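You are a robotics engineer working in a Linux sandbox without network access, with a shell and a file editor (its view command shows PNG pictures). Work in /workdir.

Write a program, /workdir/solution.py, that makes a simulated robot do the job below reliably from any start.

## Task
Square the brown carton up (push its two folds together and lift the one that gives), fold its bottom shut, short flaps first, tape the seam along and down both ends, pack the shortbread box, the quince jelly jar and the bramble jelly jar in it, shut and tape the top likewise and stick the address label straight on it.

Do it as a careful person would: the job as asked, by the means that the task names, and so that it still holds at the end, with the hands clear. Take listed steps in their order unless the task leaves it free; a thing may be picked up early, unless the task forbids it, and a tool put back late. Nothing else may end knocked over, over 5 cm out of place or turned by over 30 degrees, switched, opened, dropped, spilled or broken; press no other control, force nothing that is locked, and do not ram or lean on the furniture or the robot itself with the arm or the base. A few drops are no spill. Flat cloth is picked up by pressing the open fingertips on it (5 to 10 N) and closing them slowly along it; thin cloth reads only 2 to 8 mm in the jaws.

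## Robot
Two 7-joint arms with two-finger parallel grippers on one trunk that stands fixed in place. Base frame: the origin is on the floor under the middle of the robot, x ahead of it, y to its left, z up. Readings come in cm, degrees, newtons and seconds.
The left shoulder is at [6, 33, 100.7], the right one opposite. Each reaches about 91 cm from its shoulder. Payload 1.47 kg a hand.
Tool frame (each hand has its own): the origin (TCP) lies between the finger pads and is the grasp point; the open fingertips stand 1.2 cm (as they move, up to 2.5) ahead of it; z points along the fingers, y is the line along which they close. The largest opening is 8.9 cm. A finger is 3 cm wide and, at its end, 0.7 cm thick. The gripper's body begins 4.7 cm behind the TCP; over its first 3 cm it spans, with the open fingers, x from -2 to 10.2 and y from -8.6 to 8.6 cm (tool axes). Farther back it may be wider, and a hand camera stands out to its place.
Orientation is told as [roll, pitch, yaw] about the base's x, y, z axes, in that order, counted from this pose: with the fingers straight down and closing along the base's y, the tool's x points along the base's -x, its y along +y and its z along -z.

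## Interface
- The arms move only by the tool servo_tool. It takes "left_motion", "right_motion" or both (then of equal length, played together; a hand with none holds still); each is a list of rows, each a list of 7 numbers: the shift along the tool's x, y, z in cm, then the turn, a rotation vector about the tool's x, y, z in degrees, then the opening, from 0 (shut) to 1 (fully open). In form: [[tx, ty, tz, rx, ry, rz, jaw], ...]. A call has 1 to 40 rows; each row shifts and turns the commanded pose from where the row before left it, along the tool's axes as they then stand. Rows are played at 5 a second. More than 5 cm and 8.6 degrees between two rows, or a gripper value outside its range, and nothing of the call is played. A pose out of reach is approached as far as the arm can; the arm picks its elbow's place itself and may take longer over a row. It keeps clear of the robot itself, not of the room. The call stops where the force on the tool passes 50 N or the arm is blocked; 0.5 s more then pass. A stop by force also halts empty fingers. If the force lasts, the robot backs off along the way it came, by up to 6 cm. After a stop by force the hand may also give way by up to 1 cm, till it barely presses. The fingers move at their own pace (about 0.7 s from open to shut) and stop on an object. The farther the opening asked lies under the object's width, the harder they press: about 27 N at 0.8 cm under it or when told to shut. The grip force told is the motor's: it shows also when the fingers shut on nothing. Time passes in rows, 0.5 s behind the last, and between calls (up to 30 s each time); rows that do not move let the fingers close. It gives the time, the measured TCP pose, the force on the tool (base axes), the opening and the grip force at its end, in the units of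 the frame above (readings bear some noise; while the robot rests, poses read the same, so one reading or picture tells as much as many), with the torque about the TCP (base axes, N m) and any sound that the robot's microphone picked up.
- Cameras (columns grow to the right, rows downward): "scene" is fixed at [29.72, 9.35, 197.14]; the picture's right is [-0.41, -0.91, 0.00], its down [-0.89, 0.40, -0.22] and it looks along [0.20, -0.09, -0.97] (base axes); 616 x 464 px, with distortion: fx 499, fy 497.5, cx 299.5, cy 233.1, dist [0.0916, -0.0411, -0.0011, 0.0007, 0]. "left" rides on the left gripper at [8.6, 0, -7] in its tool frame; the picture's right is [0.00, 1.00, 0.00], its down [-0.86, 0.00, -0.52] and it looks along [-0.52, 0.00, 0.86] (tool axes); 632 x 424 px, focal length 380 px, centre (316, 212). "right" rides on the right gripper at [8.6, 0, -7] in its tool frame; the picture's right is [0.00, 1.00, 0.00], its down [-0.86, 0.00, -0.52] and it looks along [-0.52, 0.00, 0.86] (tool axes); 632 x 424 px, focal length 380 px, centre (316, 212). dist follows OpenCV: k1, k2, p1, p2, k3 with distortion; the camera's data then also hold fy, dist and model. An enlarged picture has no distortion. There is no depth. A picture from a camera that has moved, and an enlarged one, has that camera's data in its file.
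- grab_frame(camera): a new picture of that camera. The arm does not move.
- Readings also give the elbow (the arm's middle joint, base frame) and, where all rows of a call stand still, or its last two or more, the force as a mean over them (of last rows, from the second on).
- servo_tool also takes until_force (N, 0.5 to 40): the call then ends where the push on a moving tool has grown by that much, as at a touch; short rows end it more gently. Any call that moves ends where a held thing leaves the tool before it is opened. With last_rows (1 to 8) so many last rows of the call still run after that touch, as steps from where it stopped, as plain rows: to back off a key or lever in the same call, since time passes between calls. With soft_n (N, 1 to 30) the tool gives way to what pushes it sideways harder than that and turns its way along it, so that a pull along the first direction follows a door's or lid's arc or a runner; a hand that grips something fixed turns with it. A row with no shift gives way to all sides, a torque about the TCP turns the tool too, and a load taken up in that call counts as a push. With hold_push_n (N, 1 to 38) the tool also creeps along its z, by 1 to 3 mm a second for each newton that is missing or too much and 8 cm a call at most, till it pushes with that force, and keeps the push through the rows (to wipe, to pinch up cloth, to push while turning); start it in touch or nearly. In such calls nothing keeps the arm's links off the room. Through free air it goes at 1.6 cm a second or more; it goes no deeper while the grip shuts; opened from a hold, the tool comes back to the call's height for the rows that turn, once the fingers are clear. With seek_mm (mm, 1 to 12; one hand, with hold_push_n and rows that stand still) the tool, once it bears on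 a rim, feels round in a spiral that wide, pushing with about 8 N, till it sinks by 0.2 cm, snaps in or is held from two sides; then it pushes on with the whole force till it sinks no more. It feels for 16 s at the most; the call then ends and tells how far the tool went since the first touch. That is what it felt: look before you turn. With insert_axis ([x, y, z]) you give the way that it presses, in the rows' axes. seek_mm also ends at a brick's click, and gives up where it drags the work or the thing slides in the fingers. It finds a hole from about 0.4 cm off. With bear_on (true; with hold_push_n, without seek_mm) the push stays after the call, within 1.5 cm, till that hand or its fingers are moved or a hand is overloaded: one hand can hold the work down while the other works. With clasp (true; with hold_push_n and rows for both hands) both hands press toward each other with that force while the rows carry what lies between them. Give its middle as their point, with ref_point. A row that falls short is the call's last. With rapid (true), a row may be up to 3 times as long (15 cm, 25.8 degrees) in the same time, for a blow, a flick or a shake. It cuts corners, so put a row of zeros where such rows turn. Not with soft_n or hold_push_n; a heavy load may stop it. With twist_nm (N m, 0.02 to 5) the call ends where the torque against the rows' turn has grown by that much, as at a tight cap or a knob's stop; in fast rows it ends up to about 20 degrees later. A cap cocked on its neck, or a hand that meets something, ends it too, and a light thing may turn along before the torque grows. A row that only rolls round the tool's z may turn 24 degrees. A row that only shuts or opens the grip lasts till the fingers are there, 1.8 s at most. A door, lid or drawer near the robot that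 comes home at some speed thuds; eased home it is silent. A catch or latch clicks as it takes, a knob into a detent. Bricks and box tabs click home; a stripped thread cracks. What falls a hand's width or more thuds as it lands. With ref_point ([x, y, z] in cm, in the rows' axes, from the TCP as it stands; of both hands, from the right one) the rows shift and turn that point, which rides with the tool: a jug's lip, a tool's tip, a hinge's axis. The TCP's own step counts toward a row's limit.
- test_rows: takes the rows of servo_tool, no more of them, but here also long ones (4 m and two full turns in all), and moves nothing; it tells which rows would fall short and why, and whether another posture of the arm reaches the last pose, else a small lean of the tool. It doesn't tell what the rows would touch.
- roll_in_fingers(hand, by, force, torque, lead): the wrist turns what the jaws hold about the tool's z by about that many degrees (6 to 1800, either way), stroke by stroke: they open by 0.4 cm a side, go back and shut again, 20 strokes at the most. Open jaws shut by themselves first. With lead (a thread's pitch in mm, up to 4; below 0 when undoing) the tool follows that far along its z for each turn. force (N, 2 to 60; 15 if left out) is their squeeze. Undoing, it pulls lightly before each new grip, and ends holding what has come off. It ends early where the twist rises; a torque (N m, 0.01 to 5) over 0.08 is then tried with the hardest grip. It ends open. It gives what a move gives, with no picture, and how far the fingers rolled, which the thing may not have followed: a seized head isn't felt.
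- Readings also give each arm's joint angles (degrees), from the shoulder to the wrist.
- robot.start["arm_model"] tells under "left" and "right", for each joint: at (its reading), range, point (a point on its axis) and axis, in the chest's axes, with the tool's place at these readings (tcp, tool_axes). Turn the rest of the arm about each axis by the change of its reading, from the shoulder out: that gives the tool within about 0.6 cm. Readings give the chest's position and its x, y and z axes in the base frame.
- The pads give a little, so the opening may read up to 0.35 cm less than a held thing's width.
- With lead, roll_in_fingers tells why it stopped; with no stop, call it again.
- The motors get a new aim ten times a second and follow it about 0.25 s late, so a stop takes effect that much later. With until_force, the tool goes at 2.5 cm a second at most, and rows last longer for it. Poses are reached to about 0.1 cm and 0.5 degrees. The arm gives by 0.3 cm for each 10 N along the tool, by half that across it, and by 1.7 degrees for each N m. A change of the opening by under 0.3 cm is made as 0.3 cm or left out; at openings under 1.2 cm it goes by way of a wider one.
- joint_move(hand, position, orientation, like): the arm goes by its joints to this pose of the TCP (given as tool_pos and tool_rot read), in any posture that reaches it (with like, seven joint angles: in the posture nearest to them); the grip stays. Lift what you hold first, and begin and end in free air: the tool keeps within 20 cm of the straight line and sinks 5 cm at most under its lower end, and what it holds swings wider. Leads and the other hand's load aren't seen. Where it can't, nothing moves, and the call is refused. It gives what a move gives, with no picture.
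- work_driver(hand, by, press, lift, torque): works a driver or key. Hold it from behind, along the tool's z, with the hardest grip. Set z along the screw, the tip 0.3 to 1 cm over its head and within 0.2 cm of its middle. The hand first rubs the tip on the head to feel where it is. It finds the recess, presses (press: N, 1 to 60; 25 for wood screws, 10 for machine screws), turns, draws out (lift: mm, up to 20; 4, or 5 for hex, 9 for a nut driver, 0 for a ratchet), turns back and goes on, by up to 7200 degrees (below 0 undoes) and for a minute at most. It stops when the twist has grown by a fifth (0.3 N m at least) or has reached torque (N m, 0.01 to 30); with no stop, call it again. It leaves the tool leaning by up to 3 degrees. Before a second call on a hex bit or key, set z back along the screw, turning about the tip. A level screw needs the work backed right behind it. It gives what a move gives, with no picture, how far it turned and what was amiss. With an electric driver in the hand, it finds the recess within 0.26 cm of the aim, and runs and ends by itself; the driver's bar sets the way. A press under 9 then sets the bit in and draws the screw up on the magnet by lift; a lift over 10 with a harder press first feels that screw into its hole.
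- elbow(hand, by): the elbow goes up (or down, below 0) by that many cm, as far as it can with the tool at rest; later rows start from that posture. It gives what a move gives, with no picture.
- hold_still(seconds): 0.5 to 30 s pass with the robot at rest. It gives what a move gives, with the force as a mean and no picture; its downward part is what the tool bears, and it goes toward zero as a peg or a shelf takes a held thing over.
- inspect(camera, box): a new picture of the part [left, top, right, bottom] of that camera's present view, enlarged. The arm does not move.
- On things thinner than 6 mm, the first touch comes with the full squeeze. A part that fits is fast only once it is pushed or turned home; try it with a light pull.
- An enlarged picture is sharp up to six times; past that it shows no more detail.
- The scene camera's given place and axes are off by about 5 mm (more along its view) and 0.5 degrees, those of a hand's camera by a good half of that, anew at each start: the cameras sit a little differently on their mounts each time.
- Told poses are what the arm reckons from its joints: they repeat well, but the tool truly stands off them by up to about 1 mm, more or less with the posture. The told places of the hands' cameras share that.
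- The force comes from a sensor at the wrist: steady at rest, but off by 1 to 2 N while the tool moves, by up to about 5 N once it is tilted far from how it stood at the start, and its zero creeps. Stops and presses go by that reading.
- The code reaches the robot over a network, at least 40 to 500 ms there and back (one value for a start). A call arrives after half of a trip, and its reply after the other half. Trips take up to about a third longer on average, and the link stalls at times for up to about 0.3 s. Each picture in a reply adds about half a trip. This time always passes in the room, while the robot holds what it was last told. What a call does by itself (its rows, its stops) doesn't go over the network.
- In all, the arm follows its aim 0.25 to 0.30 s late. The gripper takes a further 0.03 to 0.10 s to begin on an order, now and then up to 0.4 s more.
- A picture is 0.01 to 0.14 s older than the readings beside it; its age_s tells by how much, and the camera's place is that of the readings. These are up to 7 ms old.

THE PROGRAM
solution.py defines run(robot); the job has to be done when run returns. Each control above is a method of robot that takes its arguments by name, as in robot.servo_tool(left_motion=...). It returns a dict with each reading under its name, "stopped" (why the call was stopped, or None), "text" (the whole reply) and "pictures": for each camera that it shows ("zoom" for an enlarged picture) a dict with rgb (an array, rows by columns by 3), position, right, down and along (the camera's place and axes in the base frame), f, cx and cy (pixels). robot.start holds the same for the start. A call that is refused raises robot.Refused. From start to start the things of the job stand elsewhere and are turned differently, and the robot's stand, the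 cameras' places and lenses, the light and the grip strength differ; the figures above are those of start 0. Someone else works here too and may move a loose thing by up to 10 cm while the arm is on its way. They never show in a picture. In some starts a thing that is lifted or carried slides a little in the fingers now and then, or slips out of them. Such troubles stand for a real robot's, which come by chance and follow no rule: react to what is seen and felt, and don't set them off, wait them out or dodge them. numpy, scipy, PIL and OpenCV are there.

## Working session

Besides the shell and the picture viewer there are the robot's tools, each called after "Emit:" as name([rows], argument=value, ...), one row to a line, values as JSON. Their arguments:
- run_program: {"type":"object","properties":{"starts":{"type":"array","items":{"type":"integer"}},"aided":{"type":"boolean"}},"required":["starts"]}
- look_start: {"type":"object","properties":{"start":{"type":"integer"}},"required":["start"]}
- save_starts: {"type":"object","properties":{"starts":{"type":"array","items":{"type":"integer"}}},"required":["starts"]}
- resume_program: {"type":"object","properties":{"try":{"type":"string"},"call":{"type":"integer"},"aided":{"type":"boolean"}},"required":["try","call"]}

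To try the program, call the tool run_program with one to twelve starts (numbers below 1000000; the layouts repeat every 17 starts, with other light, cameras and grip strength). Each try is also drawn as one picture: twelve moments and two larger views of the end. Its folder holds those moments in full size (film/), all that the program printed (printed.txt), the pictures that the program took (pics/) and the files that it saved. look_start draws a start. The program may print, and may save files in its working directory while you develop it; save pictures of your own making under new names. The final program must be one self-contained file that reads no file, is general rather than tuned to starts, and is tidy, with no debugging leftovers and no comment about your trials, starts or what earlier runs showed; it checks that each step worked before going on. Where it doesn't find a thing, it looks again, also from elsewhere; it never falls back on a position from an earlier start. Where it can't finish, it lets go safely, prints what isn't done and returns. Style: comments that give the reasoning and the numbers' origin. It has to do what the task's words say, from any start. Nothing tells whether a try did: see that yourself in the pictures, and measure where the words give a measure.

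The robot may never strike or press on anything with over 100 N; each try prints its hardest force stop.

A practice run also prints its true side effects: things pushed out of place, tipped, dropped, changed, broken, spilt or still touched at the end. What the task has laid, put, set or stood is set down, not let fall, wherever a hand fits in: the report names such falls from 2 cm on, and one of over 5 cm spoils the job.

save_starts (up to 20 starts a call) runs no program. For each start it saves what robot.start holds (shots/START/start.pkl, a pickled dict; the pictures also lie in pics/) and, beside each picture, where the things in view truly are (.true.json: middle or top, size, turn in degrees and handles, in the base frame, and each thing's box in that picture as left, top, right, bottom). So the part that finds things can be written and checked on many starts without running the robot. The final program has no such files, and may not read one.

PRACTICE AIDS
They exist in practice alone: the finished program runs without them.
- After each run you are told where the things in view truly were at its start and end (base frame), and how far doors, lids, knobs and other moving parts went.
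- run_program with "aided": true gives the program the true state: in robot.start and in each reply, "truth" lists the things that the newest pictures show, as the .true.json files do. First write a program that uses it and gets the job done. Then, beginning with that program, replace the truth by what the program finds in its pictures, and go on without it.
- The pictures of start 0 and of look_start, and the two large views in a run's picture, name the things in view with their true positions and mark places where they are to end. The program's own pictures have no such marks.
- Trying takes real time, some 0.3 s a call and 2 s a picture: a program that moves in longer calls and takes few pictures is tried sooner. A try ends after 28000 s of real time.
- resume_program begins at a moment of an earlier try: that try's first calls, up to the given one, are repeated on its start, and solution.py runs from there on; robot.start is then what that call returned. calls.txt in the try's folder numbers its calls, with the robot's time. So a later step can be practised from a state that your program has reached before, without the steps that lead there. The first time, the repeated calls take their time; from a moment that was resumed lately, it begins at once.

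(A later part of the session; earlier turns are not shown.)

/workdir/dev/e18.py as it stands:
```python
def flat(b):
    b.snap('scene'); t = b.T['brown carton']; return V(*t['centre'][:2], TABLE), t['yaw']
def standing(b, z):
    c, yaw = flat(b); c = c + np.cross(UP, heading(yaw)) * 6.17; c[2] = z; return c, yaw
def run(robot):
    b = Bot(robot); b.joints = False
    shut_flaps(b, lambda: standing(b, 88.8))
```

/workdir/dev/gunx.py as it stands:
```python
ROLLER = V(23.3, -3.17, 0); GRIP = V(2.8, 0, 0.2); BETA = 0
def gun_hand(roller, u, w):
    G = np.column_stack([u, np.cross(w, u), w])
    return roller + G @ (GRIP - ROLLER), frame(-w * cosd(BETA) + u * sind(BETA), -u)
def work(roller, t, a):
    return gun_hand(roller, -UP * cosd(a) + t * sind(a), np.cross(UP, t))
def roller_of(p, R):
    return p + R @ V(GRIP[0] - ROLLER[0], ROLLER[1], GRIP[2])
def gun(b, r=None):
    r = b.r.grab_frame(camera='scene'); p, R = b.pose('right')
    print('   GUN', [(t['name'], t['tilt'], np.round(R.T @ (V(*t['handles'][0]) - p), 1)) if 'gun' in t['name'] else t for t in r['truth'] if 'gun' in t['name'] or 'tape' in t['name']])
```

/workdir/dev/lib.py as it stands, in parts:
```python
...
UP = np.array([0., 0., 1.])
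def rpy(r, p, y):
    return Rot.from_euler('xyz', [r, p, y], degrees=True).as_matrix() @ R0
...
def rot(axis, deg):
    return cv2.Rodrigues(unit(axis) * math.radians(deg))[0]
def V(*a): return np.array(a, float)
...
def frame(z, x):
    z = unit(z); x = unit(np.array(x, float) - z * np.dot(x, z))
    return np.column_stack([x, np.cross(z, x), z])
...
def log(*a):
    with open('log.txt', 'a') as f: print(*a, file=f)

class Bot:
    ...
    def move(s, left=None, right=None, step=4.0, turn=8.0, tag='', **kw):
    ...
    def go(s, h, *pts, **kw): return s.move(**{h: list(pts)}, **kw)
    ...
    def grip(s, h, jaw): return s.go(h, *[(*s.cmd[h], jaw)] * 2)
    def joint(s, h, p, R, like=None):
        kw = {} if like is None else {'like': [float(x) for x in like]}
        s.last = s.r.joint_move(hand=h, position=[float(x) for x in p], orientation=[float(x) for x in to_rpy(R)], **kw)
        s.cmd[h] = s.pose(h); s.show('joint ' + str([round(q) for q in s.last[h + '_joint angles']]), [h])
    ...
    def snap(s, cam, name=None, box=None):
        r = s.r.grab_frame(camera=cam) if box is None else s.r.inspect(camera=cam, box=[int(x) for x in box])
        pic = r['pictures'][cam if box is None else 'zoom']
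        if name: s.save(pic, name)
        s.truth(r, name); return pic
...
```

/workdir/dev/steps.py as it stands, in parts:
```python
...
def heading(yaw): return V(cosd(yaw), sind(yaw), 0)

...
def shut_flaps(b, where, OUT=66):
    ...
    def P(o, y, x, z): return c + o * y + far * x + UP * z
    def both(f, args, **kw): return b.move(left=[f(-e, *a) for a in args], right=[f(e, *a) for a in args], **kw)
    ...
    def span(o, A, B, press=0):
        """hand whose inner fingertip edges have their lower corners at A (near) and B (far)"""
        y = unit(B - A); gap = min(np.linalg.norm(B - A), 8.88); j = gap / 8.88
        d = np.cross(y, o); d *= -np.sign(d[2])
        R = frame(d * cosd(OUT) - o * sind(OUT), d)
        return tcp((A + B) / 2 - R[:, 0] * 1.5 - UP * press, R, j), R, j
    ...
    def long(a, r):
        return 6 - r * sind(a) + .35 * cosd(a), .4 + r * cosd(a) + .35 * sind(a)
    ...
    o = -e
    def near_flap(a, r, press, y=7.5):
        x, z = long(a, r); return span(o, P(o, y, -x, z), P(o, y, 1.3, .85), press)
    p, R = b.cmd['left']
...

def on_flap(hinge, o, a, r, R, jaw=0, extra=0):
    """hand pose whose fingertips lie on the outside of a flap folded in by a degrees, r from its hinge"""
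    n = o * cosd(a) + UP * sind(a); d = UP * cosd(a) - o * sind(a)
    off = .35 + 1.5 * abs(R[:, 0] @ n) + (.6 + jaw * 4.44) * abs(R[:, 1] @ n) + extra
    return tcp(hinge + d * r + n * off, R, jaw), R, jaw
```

```bash
cd /workdir && dev/pr
```

```text
   T  55.4 1.9 84.6 -89.0 90 lw=88
[73]  L 61.4,16.9,94.7 F -1,-1,-0 w0.0 R 61.9,-12.9,94.7 F -0,0,0 w0.0
[76]  L 61.4,9.0,90.4 F -1,-3,2 w0.0 R 61.8,-4.8,90.7 F 1,3,4 w0.0
   T pre 55.3 3.6 84.6 -88.0 90 lbf=103 lw=87 rbf=110
[80]  L 61.3,17.4,96.7 F -0,-1,-0 w0.0 R 61.8,-13.3,96.7 F -0,0,-0 w0.0
   T  55.3 3.3 84.6 -88.0 90 lbf=53 lw=86 rbf=58
[82]  L 64.2,12.6,94.0 F -1,-2,-1 w8.9 R 64.9,-5.4,93.9 F -1,0,0 w8.9
   T  55.3 3.3 84.6 -88.0 90 lbf=53 lw=86 rbf=58
[85]  L 64.1,12.5,90.7 F -2,-2,14 w9.0 R 64.7,-5.2,90.7 F -1,0,12 w8.9
   T pin 55.4 3.3 84.6 -88.0 90 lbf=114 lw=87 rbf=113
[88]  L 62.0,12.8,91.7 F 2,-5,14 w6.6 R 62.4,-5.7,91.7 F -1,3,14 w6.8
   T ff30 55.3 3.3 84.6 -88.0 90 bbf=34 lbf=109 lw=87 rbf=107
[90]  L 61.1,13.1,91.4 F 2,-6,14 w5.1 R 61.7,-5.9,91.4 F -1,3,14 w5.2
   T ff60 55.0 3.3 84.6 -88.0 90 bbf=58 btf=-3 ftf=4 lbf=106 lw=87 rbf=105
[92]  L 61.3,13.1,90.7 F -1,-6,12 w3.9 R 61.9,-6.1,90.8 F 1,5,12 w3.8
   T ff88 55.1 3.3 84.6 -88.0 90 bbf=91 ftf=3 lbf=108 lw=87 rbf=106
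[96]  L 62.5,13.2,91.9 F 0,-6,8 w3.7 R 63.1,-6.2,92.0 F 0,5,8 w3.7
   T ff90 55.2 3.3 84.6 -88.0 90 bbf=91 lbf=96 lw=87 rbf=98
[98]  L 58.5,11.5,93.5 F -1,-2,-1 w8.9
   T nf0 55.2 3.2 84.8 -88.0 90 bbf=90 lbf=90 lw=87 rbf=90
[102]  L 59.0,11.5,91.8 F 1,-2,12 w8.7
   T nf1 55.2 3.3 84.6 -89.0 90 bbf=90 lbf=90 lw=87 rbf=90
[107]  R 45.0,-25.1,105.0 F 0,0,0 w8.9
[109]  L 60.7,12.1,92.5 F -2,-1,15 w6.7
   T nf30 56.0 3.3 84.7 -89.0 90 bbf=90 fbf=24 lbf=90 lw=87 rbf=90
[111]  L 61.0,12.4,91.7 F -3,-2,9 w4.8
   T nf60 57.9 3.4 84.6 -90.0 90 bbf=89 btf=4 fbf=18 lbf=95 lw=87 rbf=90
[113]  L 60.9,12.4,91.2 F -1,-2,2 w4.1 stopped in row 3 (left hand): the held thing left the tool; the commanded pose is now the measured one
[114]  L 60.3,12.6,90.4 F -2,-2,1 w4.1
   T nf90 58.6 3.5 84.6 -91.0 90 bbf=52 fbf=9 lbf=105 lw=87 rbf=88
```

```bash
cd /workdir/dev && python3 - <<'E'
s=open('steps.py').read()
i=s.index("    o = -e\n    def near_flap"); j=s.index('def on_flap')
new='''    def near_flap(o, a, r, press, y=8):
        x, z = long(a, r); return span(o, P(o, y, -x, z), P(o, y, 1.5, .85), press)
    for h, o in (('left', -e), ('right', e)):
        p, R = b.cmd[h]
        b.go(h, (p + UP * 2.5, R), (p + UP * 2.5 + o * 6, R), near_flap(o, -25, 2.4, -1, 14), near_flap(o, -25, 2.4, -1))
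        b.go(h, near_flap(o, -22, 2.4, 2), step=.5); b.snap('scene', 'nf1')
    for grp in ([(0, 3.2), (15, 3.9), (30, 4.3)], [(45, 4.3), (60, 4.0)], [(75, 3.6), (90, 3.3)]):
        both(near_flap, [(a, r, 2) for a, r in grp], step=.5, turn=3); b.snap('scene', f'nf{grp[-1][0]}')
    p, R = b.cmd['right']; b.move(right=[(p + UP * 3, R), (p + UP * 3.5 + e * 6, R), (p + UP * 12 + e * 10, R), (V(45, -25, 105), rpy(0, 0, 180), 1)]); b.snap('scene', 'held')

'''
open('steps.py','w').write(s[:i]+new+s[j:])
E
./mk steps.py e18.py; cat e13.py e14.py | head -60
```

```text
def flat(b):
    b.snap('scene'); t = b.T['brown carton']; return V(*t['centre'][:2], TABLE), t['yaw']
def run(robot):
    b = Bot(robot); ready(b)
    drag_flat(b, *flat(b), V(61, 6, TABLE))
    square(b, *flat(b))
def flat(b):
    b.snap('scene'); t = b.T['brown carton']; return V(*t['centre'][:2], TABLE), t['yaw']
def run(robot):
    b = Bot(robot); ready(b)
    drag_flat(b, *flat(b), V(62, 5, TABLE))
    c, yaw = flat(b); b.verbose = False
    e = heading(yaw); far = np.cross(UP, e)
    def brace(a, tilt=6, z=.27):
        R = frame(-UP * cosd(tilt) + e * sind(tilt), -e)
        return tcp(c + e * a + UP * z + R[:, 0] * 1.5, R, .5), R, .5
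    def lifter(a, z, tilt, gap=5):
        R = frame(-UP * cosd(tilt) - e * sind(tilt), far); j = gap / 8.88
        return tcp(c + e * a + UP * z - (e * cosd(tilt) - UP * sind(tilt)) * gap / 2, R, j), R, j
    b.move(left=[brace(-11.5, z=z) for z in (12, 2, .3)], right=[lifter(23.5, z, 15) for z in (12, 2, .87)])
    pre = 2.06
    for tr in (15, 25):
        for hr in (.4, .6, .8, 1., 1.15):
            b.move(left=[brace(-11.1)], right=[lifter(23.1, hr, tr)])
            b.move(left=[brace(-10.5 + pre)], right=[lifter(22.5 - pre, hr, tr)], step=.6)
            print(tr, hr, b.force('left'), b.force('right'), end=' ')
            b.move(left=[brace(-10.5 + pre)], right=[lifter(22.4 - pre, 2.2 + hr, tr)], step=.4)
            print('    ->', [t['now'] for t in b.r.grab_frame(camera='scene')['truth'] if t['name'].endswith('wall')])
            b.move(left=[brace(-10.5 + pre), brace(-11.2)], right=[lifter(22.5 - pre, hr, tr), lifter(23.2, hr, tr)], step=.6)
```

Emit:
resume_program(try="026_start17", call=41, aided=true)

```text
start 17: the program ran to its end; ended at 124 s after 34 calls; force stops 0; side effects: parcel back bottom is still touched; parcel front bottom is still touched; picture: runs/034_start17/film.png
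truly, at the start (base frame, cm): brown carton middle [69.4, 10.8, 74.2], turned -93.0 degrees; shortbread box middle [64.6, 41.2, 76.2], turned -163.0 degrees; brown carton inside top [65.5, 11.0, 80.3], turned -93.0 degrees; quince jelly jar middle [55.6, 31.9, 77.0], turned -65.0 degrees; bramble jelly jar middle [71.6, 27.9, 77.0], turned -4.0 degrees; address label middle [62.9, -43.2, 81.5], turned -75.0 degrees; brown carton right bottom flap middle [61.4, -5.4, 74.4], turned to -0.0 degrees (shut 90.0, open 0.0); brown carton back bottom flap middle [61.3, -0.9, 75.0], turned to 0.0 degrees (shut 90.0, open 0.0); brown carton left bottom flap middle [62.4, 15.6, 74.8], turned to 0.0 degrees (shut 90.0, open 0.0); brown carton front bottom flap middle [61.8, 11.1, 74.2], turned to 0.0 degrees (shut 90.0, open 0.0); brown carton back wall middle [68.9, -1.2, 75.0], turned to 178.0 degrees (shut 90.0, open 0.0); brown carton left wall middle [69.6, 15.3, 74.8], turned to 2.0 degrees (shut 90.0, open 0.0); red tape gun middle [71.9, -23.8, 76.9], turned 5.0 degrees; brown carton back top flap middle [76.5, -1.5, 75.0], turned to 0.0 degrees (shut 90.0, open 0.0); brown carton left top flap middle [76.9, 15.0, 74.8], turned to 0.0 degrees (shut 90.0, open 0.0)
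truly, at the end (base frame, cm): brown carton middle [55.2, 3.1, 84.6], turned -89.0 degrees; brown carton inside top [61.3, 3.2, 88.6], turned -89.0 degrees; quince jelly jar middle [55.6, 31.9, 77.0], turned -65.0 degrees; bramble jelly jar middle [71.6, 27.9, 77.0], turned -4.0 degrees; address label middle [62.9, -43.2, 81.5], turned -75.0 degrees; brown carton left bottom flap middle [61.0, 10.5, 88.8], turned to 90.0 degrees (shut 90.0, open 0.0); brown carton left wall middle [61.2, 13.6, 84.6], turned to 86.7 degrees (shut 90.0, open 0.0); brown carton front bottom flap middle [58.2, 3.2, 89.2], turned to 90.4 degrees (shut 90.0, open 0.0); brown carton back bottom flap middle [64.5, 2.6, 89.2], turned to 90.1 degrees (shut 90.0, open 0.0); brown carton back wall middle [67.5, 2.7, 84.6], turned to 93.3 degrees (shut 90.0, open 0.0); brown carton right bottom flap middle [61.6, -4.7, 88.8], turned to 90.1 degrees (shut 90.0, open 0.0); brown carton front top flap middle [55.2, 3.1, 77.0], turned to 0.8 degrees (shut 90.0, open 0.0); leaflet middle [98.7, 16.6, 87.3], turned -87.0 degrees; label stand middle [65.5, -42.5, 77.7], turned -75.0 degrees; red tape gun middle [71.9, -23.8, 76.9], turned 5.0 degrees
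truly, parts that move: brown carton right bottom flap turns from 90 (shut) to 0 (open) degrees: -0 at the start, -0 to 113.1 on the way, 90.1 at the end; brown carton back bottom flap turns from 90 (shut) to 0 (open) degrees: 0 at the start, -1.3 to 91 on the way, 90.1 at the end; brown carton left bottom flap turns from 90 (shut) to 0 (open) degrees: 0 at the start, 0 to 114 on the way, 90 at the end; brown carton front bottom flap turns from 90 (shut) to 0 (open) degrees: 0 at the start, -1.5 to 90.5 on the way, 90.4 at the end; brown carton back wall turns from 90 (shut) to 0 (open) degrees: 178 at the start, 91.5 to 178 on the way, 93.3 at the end; brown carton left wall turns from 90 (shut) to 0 (open) degrees: 2 at the start, 2 to 88.5 on the way, 86.7 at the end; brown carton back top flap turns from 90 (shut) to 0 (open) degrees: 0 at the start, -1.4 to 1.7 on the way, 0.3 at the end; brown carton left top flap turns from 90 (shut) to 0 (open) degrees: 0 at the start, 0 to 0 on the way, 0 at the end
```

```bash
cd /workdir && dev/pr 17; tail -1 runs/034*/calls.txt
```

```text
   T ff88 55.2 3.2 84.6 -88.0 90 bbf=91 lbf=107 lw=87 rbf=107
[98]  L 62.2,13.0,91.9 F -1,-9,10 w3.7 R 62.9,-6.1,92.0 F 0,5,12 w3.8
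   T ff90 55.2 3.2 84.6 -88.0 90 bbf=91 lbf=99 lw=87 rbf=102
[101]  L 58.5,12.0,93.1 F -1,-2,-1 w8.9
[103]  L 59.0,11.8,91.4 F 1,-2,19 w9.0
   T nf1 55.1 3.1 84.6 -89.0 90 bbf=91 ftf=3 lbf=95 lw=87 rbf=97
[105]  R 59.0,-5.3,93.0 F -1,-0,0 w8.9
[107]  R 59.4,-4.9,91.5 F -1,1,20 w9.0
   T nf1 54.9 3.1 84.6 -89.0 90 bbf=90 fbf=5 ftf=4 lbf=90 lw=87 rbf=90
[110]  L 61.0,12.3,92.0 F 2,-6,12 w6.7 R 61.4,-5.3,92.1 F -3,2,16 w6.7
   T nf30 54.7 3.1 84.6 -89.0 90 bbf=90 fbf=48 ftf=5 lbf=90 lw=87 rbf=90
[112]  L 61.5,12.6,91.4 F -0,-6,14 w4.6 R 62.0,-5.6,91.5 F 0,4,14 w4.7
   T nf60 54.9 3.1 84.6 -89.0 90 bbf=90 fbf=78 ftf=4 lbf=90 lw=87 rbf=90
[116]  L 60.8,12.6,91.7 F -1,-1,4 w4.1 R 61.5,-5.7,91.8 F 0,0,4 w4.1 stopped in row 10 (right hand): the held thing left the tool; the commanded pose is now the measured one
[117]  L 60.5,12.5,91.5 F -1,-4,26 w4.2 R 61.2,-5.6,91.5 F -0,3,27 w4.2
   T nf90 55.0 3.1 84.6 -89.0 90 bbf=90 fbf=90 lbf=90 lw=87 rbf=90
[123]  R 45.0,-24.9,104.9 F 0,0,0 w8.9
   T held 55.2 3.1 84.6 -89.0 90 bbf=90 fbf=90 lbf=90 lw=87 rbf=90
75 123.5 s grab_frame
```

```bash
cd /workdir/dev
grep -l gun_hand e*.py; cat e11.py; grep -h "j\[" ../runs/01[89]*/printed.txt | cut -c1-170 | head -12
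```

```text
e10.py
def gun(b):
    return [t for t in b.r.grab_frame(camera='scene')['truth'] if 'gun' in t['name']][0]
def run(robot):
    b = Bot(robot); b.verbose = False
    for gu, gw, beta in [(3, .2, 0), (2, .2, 0), (0, .2, 0), (3, .8, 0), (3, 1.4, 0), (2.5, .3, 25), (1, .3, 25)]:
        g = gun(b); u = V(cosd(g['yaw']), sind(g['yaw']), 0); h = V(*g['handles'][0])
        p = h + u * gu + UP * gw; R = frame(-UP * cosd(beta) + u * sind(beta), -u)
        b.go('right', (p + UP * 8, R, .6), (p, R, .6)); b.grip('right', 0); w = b.last['right_grip_width'], b.last['right_grasp_force']
        b.go('right', (p + UP * 4, R), step=1); g1 = gun(b); h1 = V(*g1['handles'][0]) - b.pose('right')[0]
        b.still(3); g2 = gun(b)
        print('GRIP', gu, gw, beta, w, 'tilt', g1['tilt'], g2['tilt'], 'handle', np.round(h1, 1), b.last['right_torque'])
        b.go('right', (p + UP * .2, R), step=1); b.grip('right', .6)
```

```bash
cd /workdir/dev && cat > e19.py <<'E'
def run(robot):
    b = Bot(robot); b.joints = True; b.holding = True
    u = heading(5); h = V(62.7, -26.3, 76.9); p = h + u * 2.8 + UP * .2; R = frame(-UP, -u)
    b.joint('right', p + UP * 18, R, [10, 20, 0, 80, 0, 80, -165])
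    b.go('right', (p + UP * 6, R, .6), (p, R, .6)); b.grip('right', 0)
    b.go('right', (p + UP * 4, R), (V(58, -32, 104), R), step=2)
    b.go('right', (V(58, -32, 104), rot(UP, 85) @ R), turn=5)
    c = V(61.35, 2.9, 89.55); t = heading(91)
    b.go('right', work(c - t * 16 + UP * 2, t, 45), turn=5)
    b.go('right', work(c - t * 13.5 - UP * 4.5, t, 45), step=2)
    b.snap('scene', 'g0'); gun(b)
E
python3 - <<'E'
s=open('gunx.py').read()
s=s.replace("print('   GUN'","log('   GUN'")
open('gunx.py','w').write(s)
E
./mk steps.py gunx.py e19.py
```

```text
(no output)
```

Emit:
resume_program(try="034_start17", call=75, aided=true)

```text
start 17: the program ran to its end; ended at 140 s after 9 calls; force stops 0; side effects: parcel back bottom is still touched; parcel front bottom is still touched; parcel gun is still touched; picture: runs/035_start17/film.png
truly, at the start (base frame, cm): brown carton middle [69.4, 10.8, 74.2], turned -93.0 degrees; shortbread box middle [64.6, 41.2, 76.2], turned -163.0 degrees; brown carton inside top [65.5, 11.0, 80.3], turned -93.0 degrees; quince jelly jar middle [55.6, 31.9, 77.0], turned -65.0 degrees; bramble jelly jar middle [71.6, 27.9, 77.0], turned -4.0 degrees; address label middle [62.9, -43.2, 81.5], turned -75.0 degrees; brown carton right bottom flap middle [61.4, -5.4, 74.4], turned to -0.0 degrees (shut 90.0, open 0.0); brown carton back bottom flap middle [61.3, -0.9, 75.0], turned to 0.0 degrees (shut 90.0, open 0.0); brown carton left bottom flap middle [62.4, 15.6, 74.8], turned to 0.0 degrees (shut 90.0, open 0.0); brown carton front bottom flap middle [61.8, 11.1, 74.2], turned to 0.0 degrees (shut 90.0, open 0.0); brown carton back wall middle [68.9, -1.2, 75.0], turned to 178.0 degrees (shut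 90.0, open 0.0); brown carton left wall middle [69.6, 15.3, 74.8], turned to 2.0 degrees (shut 90.0, open 0.0); red tape gun middle [71.9, -23.8, 76.9], turned 5.0 degrees; brown carton back top flap middle [76.5, -1.5, 75.0], turned to 0.0 degrees (shut 90.0, open 0.0); brown carton left top flap middle [76.9, 15.0, 74.8], turned to 0.0 degrees (shut 90.0, open 0.0)
truly, at the end (base frame, cm): brown carton middle [55.2, 3.1, 84.6], turned -89.0 degrees; brown carton inside top [61.4, 3.3, 88.6], turned -89.0 degrees; quince jelly jar middle [55.6, 31.9, 77.0], turned -65.0 degrees; bramble jelly jar middle [71.6, 27.9, 77.0], turned -4.0 degrees; address label middle [62.9, -43.2, 81.5], turned -75.0 degrees; brown carton left bottom flap middle [61.1, 10.5, 88.8], turned to 90.0 degrees (shut 90.0, open 0.0); brown carton left wall middle [61.2, 13.6, 84.6], turned to 86.7 degrees (shut 90.0, open 0.0); red tape gun middle [61.8, -26.4, 103.7], turned 42.0 degrees; brown carton front bottom flap middle [58.3, 3.2, 89.2], turned to 90.4 degrees (shut 90.0, open 0.0); brown carton back bottom flap middle [64.5, 2.7, 89.2], turned to 90.2 degrees (shut 90.0, open 0.0); brown carton back wall middle [67.6, 2.7, 84.6], turned to 93.3 degrees (shut 90.0, open 0.0); brown carton right bottom flap middle [61.7, -4.7, 88.8], turned to 90.0 degrees (shut 90.0, open 0.0); brown carton front top flap middle [55.2, 3.1, 77.0], turned to 0.3 degrees (shut 90.0, open 0.0); brown carton back top flap middle [67.6, 2.7, 77.0], turned to 0.1 degrees (shut 90.0, open 0.0); brown carton right wall middle [61.6, -7.8, 84.7], turned to 86.7 degrees (shut 90.0, open 0.0); brown carton right top flap middle [61.6, -7.8, 77.4], turned to -0.0 degrees (shut 90.0, open 0.0)
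truly, parts that move: brown carton right bottom flap turns from 90 (shut) to 0 (open) degrees: -0 at the start, -0 to 113.1 on the way, 90 at the end; brown carton back bottom flap turns from 90 (shut) to 0 (open) degrees: 0 at the start, -1.3 to 91 on the way, 90.2 at the end; brown carton left bottom flap turns from 90 (shut) to 0 (open) degrees: 0 at the start, 0 to 114 on the way, 90 at the end; brown carton front bottom flap turns from 90 (shut) to 0 (open) degrees: 0 at the start, -1.5 to 90.5 on the way, 90.4 at the end; brown carton back wall turns from 90 (shut) to 0 (open) degrees: 178 at the start, 91.5 to 178 on the way, 93.3 at the end; brown carton left wall turns from 90 (shut) to 0 (open) degrees: 2 at the start, 2 to 88.5 on the way, 86.7 at the end; brown carton back top flap turns from 90 (shut) to 0 (open) degrees: 0 at the start, -5.1 to 1.7 on the way, 0.1 at the end; brown carton left top flap turns from 90 (shut) to 0 (open) degrees: 0 at the start, 0 to 0 on the way, -0 at the end
```

```bash
cd /workdir && dev/pr; tail -1 runs/035*/calls.txt
```

```text
[128] joint [-2, 26, 11, 85, -5, 70, -175] R 65.5,-26.1,95.2 F -0,0,0 w8.9 r 0,0,5 j -2,26,11,85,-5,70,-175
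[130]  R 65.5,-26.1,77.1 F -0,0,-0 w5.3 r -0,-0,5 j -3,40,12,95,-11,46,-172
[132]  R 65.5,-26.1,77.0 F -0,0,0 w2.2 r 0,-0,5 j -3,40,12,96,-10,46,-172
[135]  R 58.0,-32.0,103.9 F -0,-0,-4 w2.2 r -0,0,5 j -48,14,56,94,-12,78,-175
[138]  R 58.1,-32.0,103.9 F -0,1,-4 w2.2 r -1,0,42 j -43,88,133,88,-90,133,-175 right hand out of reach, approached as far as the arm can: row 8 (row 8: joint 7 at its end (1 is at the shoul
[139]  R 58.0,-32.0,104.0 F -0,0,-4 w2.2 r -0,0,41 j -42,89,135,88,-91,135,-175 right hand out of reach, approached as far as the arm can: row 1 (row 1: joint 7 at its end (1 is at the shoul
[140]  R 58.0,-31.9,103.9 F 0,0,-4 w2.2 r -0,0,42 j -42,90,134,88,-91,135,-175 right hand out of reach, approached as far as the arm can: row 1 (row 1: joint 7 at its end (1 is at the shoul
   T g0 55.2 3.1 84.6 -89.0 90 bbf=90 fbf=90 lbf=90 lw=87 rbf=90
   GUN [('red tape gun', 1, array([ 2.9, -0.1,  0.1]))]
84 140.2 s grab_frame
```

```bash
cd /workdir; ls; ls dev; cat dev/lib.py
```

```text
__pycache__
dev
pics
runs
shots
solution.py
start0
tmp
e1.py
e10.py
e11.py
e12.py
e13.py
e14.py
e15.py
e16.py
e17.py
e18.py
e19.py
e2.py
e3.py
e4.py
e5.py
e6.py
e7.py
e8.py
e9.py
gunx.py
k1.py
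k2.py
kin.py
lib.py
lib0.py
mk
mont.py
pr
steps.py
import math, time, json, warnings, re
warnings.simplefilter("ignore")
import numpy as np
import cv2
from scipy.spatial.transform import Rotation as Rot
from PIL import Image

R0 = np.diag([-1.0, 1.0, -1.0])
UP = np.array([0., 0., 1.])
def rpy(r, p, y):
    return Rot.from_euler('xyz', [r, p, y], degrees=True).as_matrix() @ R0
def to_rpy(R):
    return Rot.from_matrix(R @ R0).as_euler('xyz', degrees=True)
def unit(a):
    a = np.array(a, float); return a / np.linalg.norm(a)
def rot(axis, deg):
    return cv2.Rodrigues(unit(axis) * math.radians(deg))[0]
def V(*a): return np.array(a, float)
def sind(a): return math.sin(math.radians(a))
def cosd(a): return math.cos(math.radians(a))
def frame(z, x):
    z = unit(z); x = unit(np.array(x, float) - z * np.dot(x, z))
    return np.column_stack([x, np.cross(z, x), z])
def tip_len(jaw):
    half = jaw * 4.44
    return -3.04 + math.sqrt(5.5 ** 2 - (half - 0.9) ** 2) + (0.07 if jaw < .2 else 0.05)
def tcp(tip, R, jaw):
    return np.array(tip, float) - R[:, 2] * tip_len(jaw)

def log(*a):
    with open('log.txt', 'a') as f: print(*a, file=f)

class Bot:
    def __init__(s, robot):
        s.r = robot; s.last = robot.start; s.cmd = {}; s.verbose = True; s.T = {}; s.holding = False; s.joints = False
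        s.jaw = {h: min(1, robot.start[h + '_grip_width'] / 8.88) for h in ('left', 'right')}
        for h in s.jaw:
            s.cmd[h] = s.pose(h)
            if robot.start[h + '_grasp_force'] > 5: s.jaw[h] = 0
    def pose(s, h):
        return np.array(s.last[h + '_tool_pos'], float), rpy(*s.last[h + '_tool_rot'])
    def force(s, h): return np.array(s.last[h + '_ft_force'])
    def show(s, tag='', hands=('left', 'right')):
        r = s.last; f = lambda a, n=1: ','.join(f'{x:.{n}f}' for x in a)
        log(f"[{r['t']:.0f}] {tag}", *[f"{h[0].upper()} {f(r[h+'_tool_pos'])} F {f(r[h+'_ft_force'], 0)} w{r[h+'_grip_width']:.1f}" + (f" r {f(r[h+'_tool_rot'], 0)} j {f(r[h+'_joint angles'], 0)}" if s.joints else '') for h in hands],
              *[l[:110] for l in r['text'].split('\n') if not l.startswith(('left_', 'right_', 'chest', 't:', 'left joints', 'right joints', 'stops so far'))])
    def move(s, left=None, right=None, step=4.0, turn=8.0, tag='', **kw):
        paths = {h: p for h, p in (('left', left), ('right', right)) if p is not None}
        rows = {h: [] for h in paths}; trail = {h: [] for h in paths}
        cur = {h: s.cmd[h] for h in paths}; jaw = dict(s.jaw)
        for k in range(max(len(p) for p in paths.values())):
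            seg = {}; n = 1
            for h, path in paths.items():
                w = path[min(k, len(path) - 1)]; p, R = cur[h]
                rv = Rot.from_matrix(R.T @ w[1]).as_rotvec()
                if len(w) > 2 and w[2] is not None: jaw[h] = w[2]
                seg[h] = (np.array(w[0], float) - p, rv)
                n = max(n, math.ceil(max(np.linalg.norm(seg[h][0]) / step, math.degrees(np.linalg.norm(rv)) / turn) - 1e-6))
            for h, (d, rv) in seg.items():
                p, R = cur[h]; dR = cv2.Rodrigues(rv / n)[0]
                for i in range(n):
                    rows[h].append([float(x) for x in (*(R.T @ d / n), *np.degrees(rv / n), jaw[h])])
                    p, R = p + d / n, R @ dR; trail[h].append((p, R, jaw[h]))
                cur[h] = (p, R)
        N = len(next(iter(rows.values())))
        for i in range(0, N, 40):
            s.last = s.r.servo_tool(**{h + '_motion': rows[h][i:i + 40] for h in rows}, **kw)
            bad = s.last['stopped'] or 'out of reach' in s.last['text'] or any(k in kw for k in ('hold_push_n', 'soft_n'))
            for h in rows:
                p, R, j = trail[h][min(N, i + 40) - 1]
                s.cmd[h] = s.pose(h) if bad else (p, R); s.jaw[h] = j
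            if s.verbose or bad: s.show(tag, list(rows))
            if 'left the tool' in s.last['text'] and not s.holding:
                k = min(N - 1, i + int(re.search(r'in row (\d+)', s.last['text']).group(1)) - 1)
                return s.move(**{h: trail[h][k:] for h in rows}, step=step * 1.2, turn=turn * 1.05, **kw)
            if bad: return False
        return True
    def go(s, h, *pts, **kw): return s.move(**{h: list(pts)}, **kw)
    def shift(s, h, d, jaw=None, **kw): return s.go(h, (s.cmd[h][0] + V(*d), s.cmd[h][1], jaw), **kw)
    def grip(s, h, jaw): return s.go(h, *[(*s.cmd[h], jaw)] * 2)
    def joint(s, h, p, R, like=None):
        kw = {} if like is None else {'like': [float(x) for x in like]}
        s.last = s.r.joint_move(hand=h, position=[float(x) for x in p], orientation=[float(x) for x in to_rpy(R)], **kw)
        s.cmd[h] = s.pose(h); s.show('joint ' + str([round(q) for q in s.last[h + '_joint angles']]), [h])
    def still(s, t=0.5):
        s.last = s.r.hold_still(seconds=t); s.show('still')
    def save(s, pic, name):
        Image.fromarray(pic['rgb']).save(name + '.png')
        json.dump({k: (v.tolist() if hasattr(v, 'tolist') else v) for k, v in pic.items() if k != 'rgb'}, open(name + '.json', 'w'))
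    def snap(s, cam, name=None, box=None):
        r = s.r.grab_frame(camera=cam) if box is None else s.r.inspect(camera=cam, box=[int(x) for x in box])
        pic = r['pictures'][cam if box is None else 'zoom']
        if name: s.save(pic, name)
        s.truth(r, name); return pic
    def truth(s, r, tag=''):
        if not r.get('truth'): return
        new = {t['name'].replace('brown carton ', ''): t for t in r['truth']}; s.T.update(new)
        c = new.get('brown carton')
        log('   T', tag or '', *((*c['centre'], c['yaw'], c['tilt']) if c else ()),
              *[''.join(w[0] for w in k.split()) + f"={t['now']:.0f}" for k, t in sorted(new.items()) if 'now' in t and (abs(t['now']) > 2.5) and k not in ('back wall', 'right wall')])

def cam_pose(eye, target, up=(0, 0, 1)):
    a = unit(V(*target) - V(*eye)); r = unit(np.cross(a, up)); d = np.cross(a, r)
    Ct = np.column_stack([[0, 1, 0], [-0.8555, 0, -0.5178], [-0.5178, 0, 0.8555]])
    R = Rot.from_matrix(np.column_stack([r, d, a]) @ Ct.T).as_matrix()
    return V(*eye) - R @ V(8.6, 0, -7), R
```

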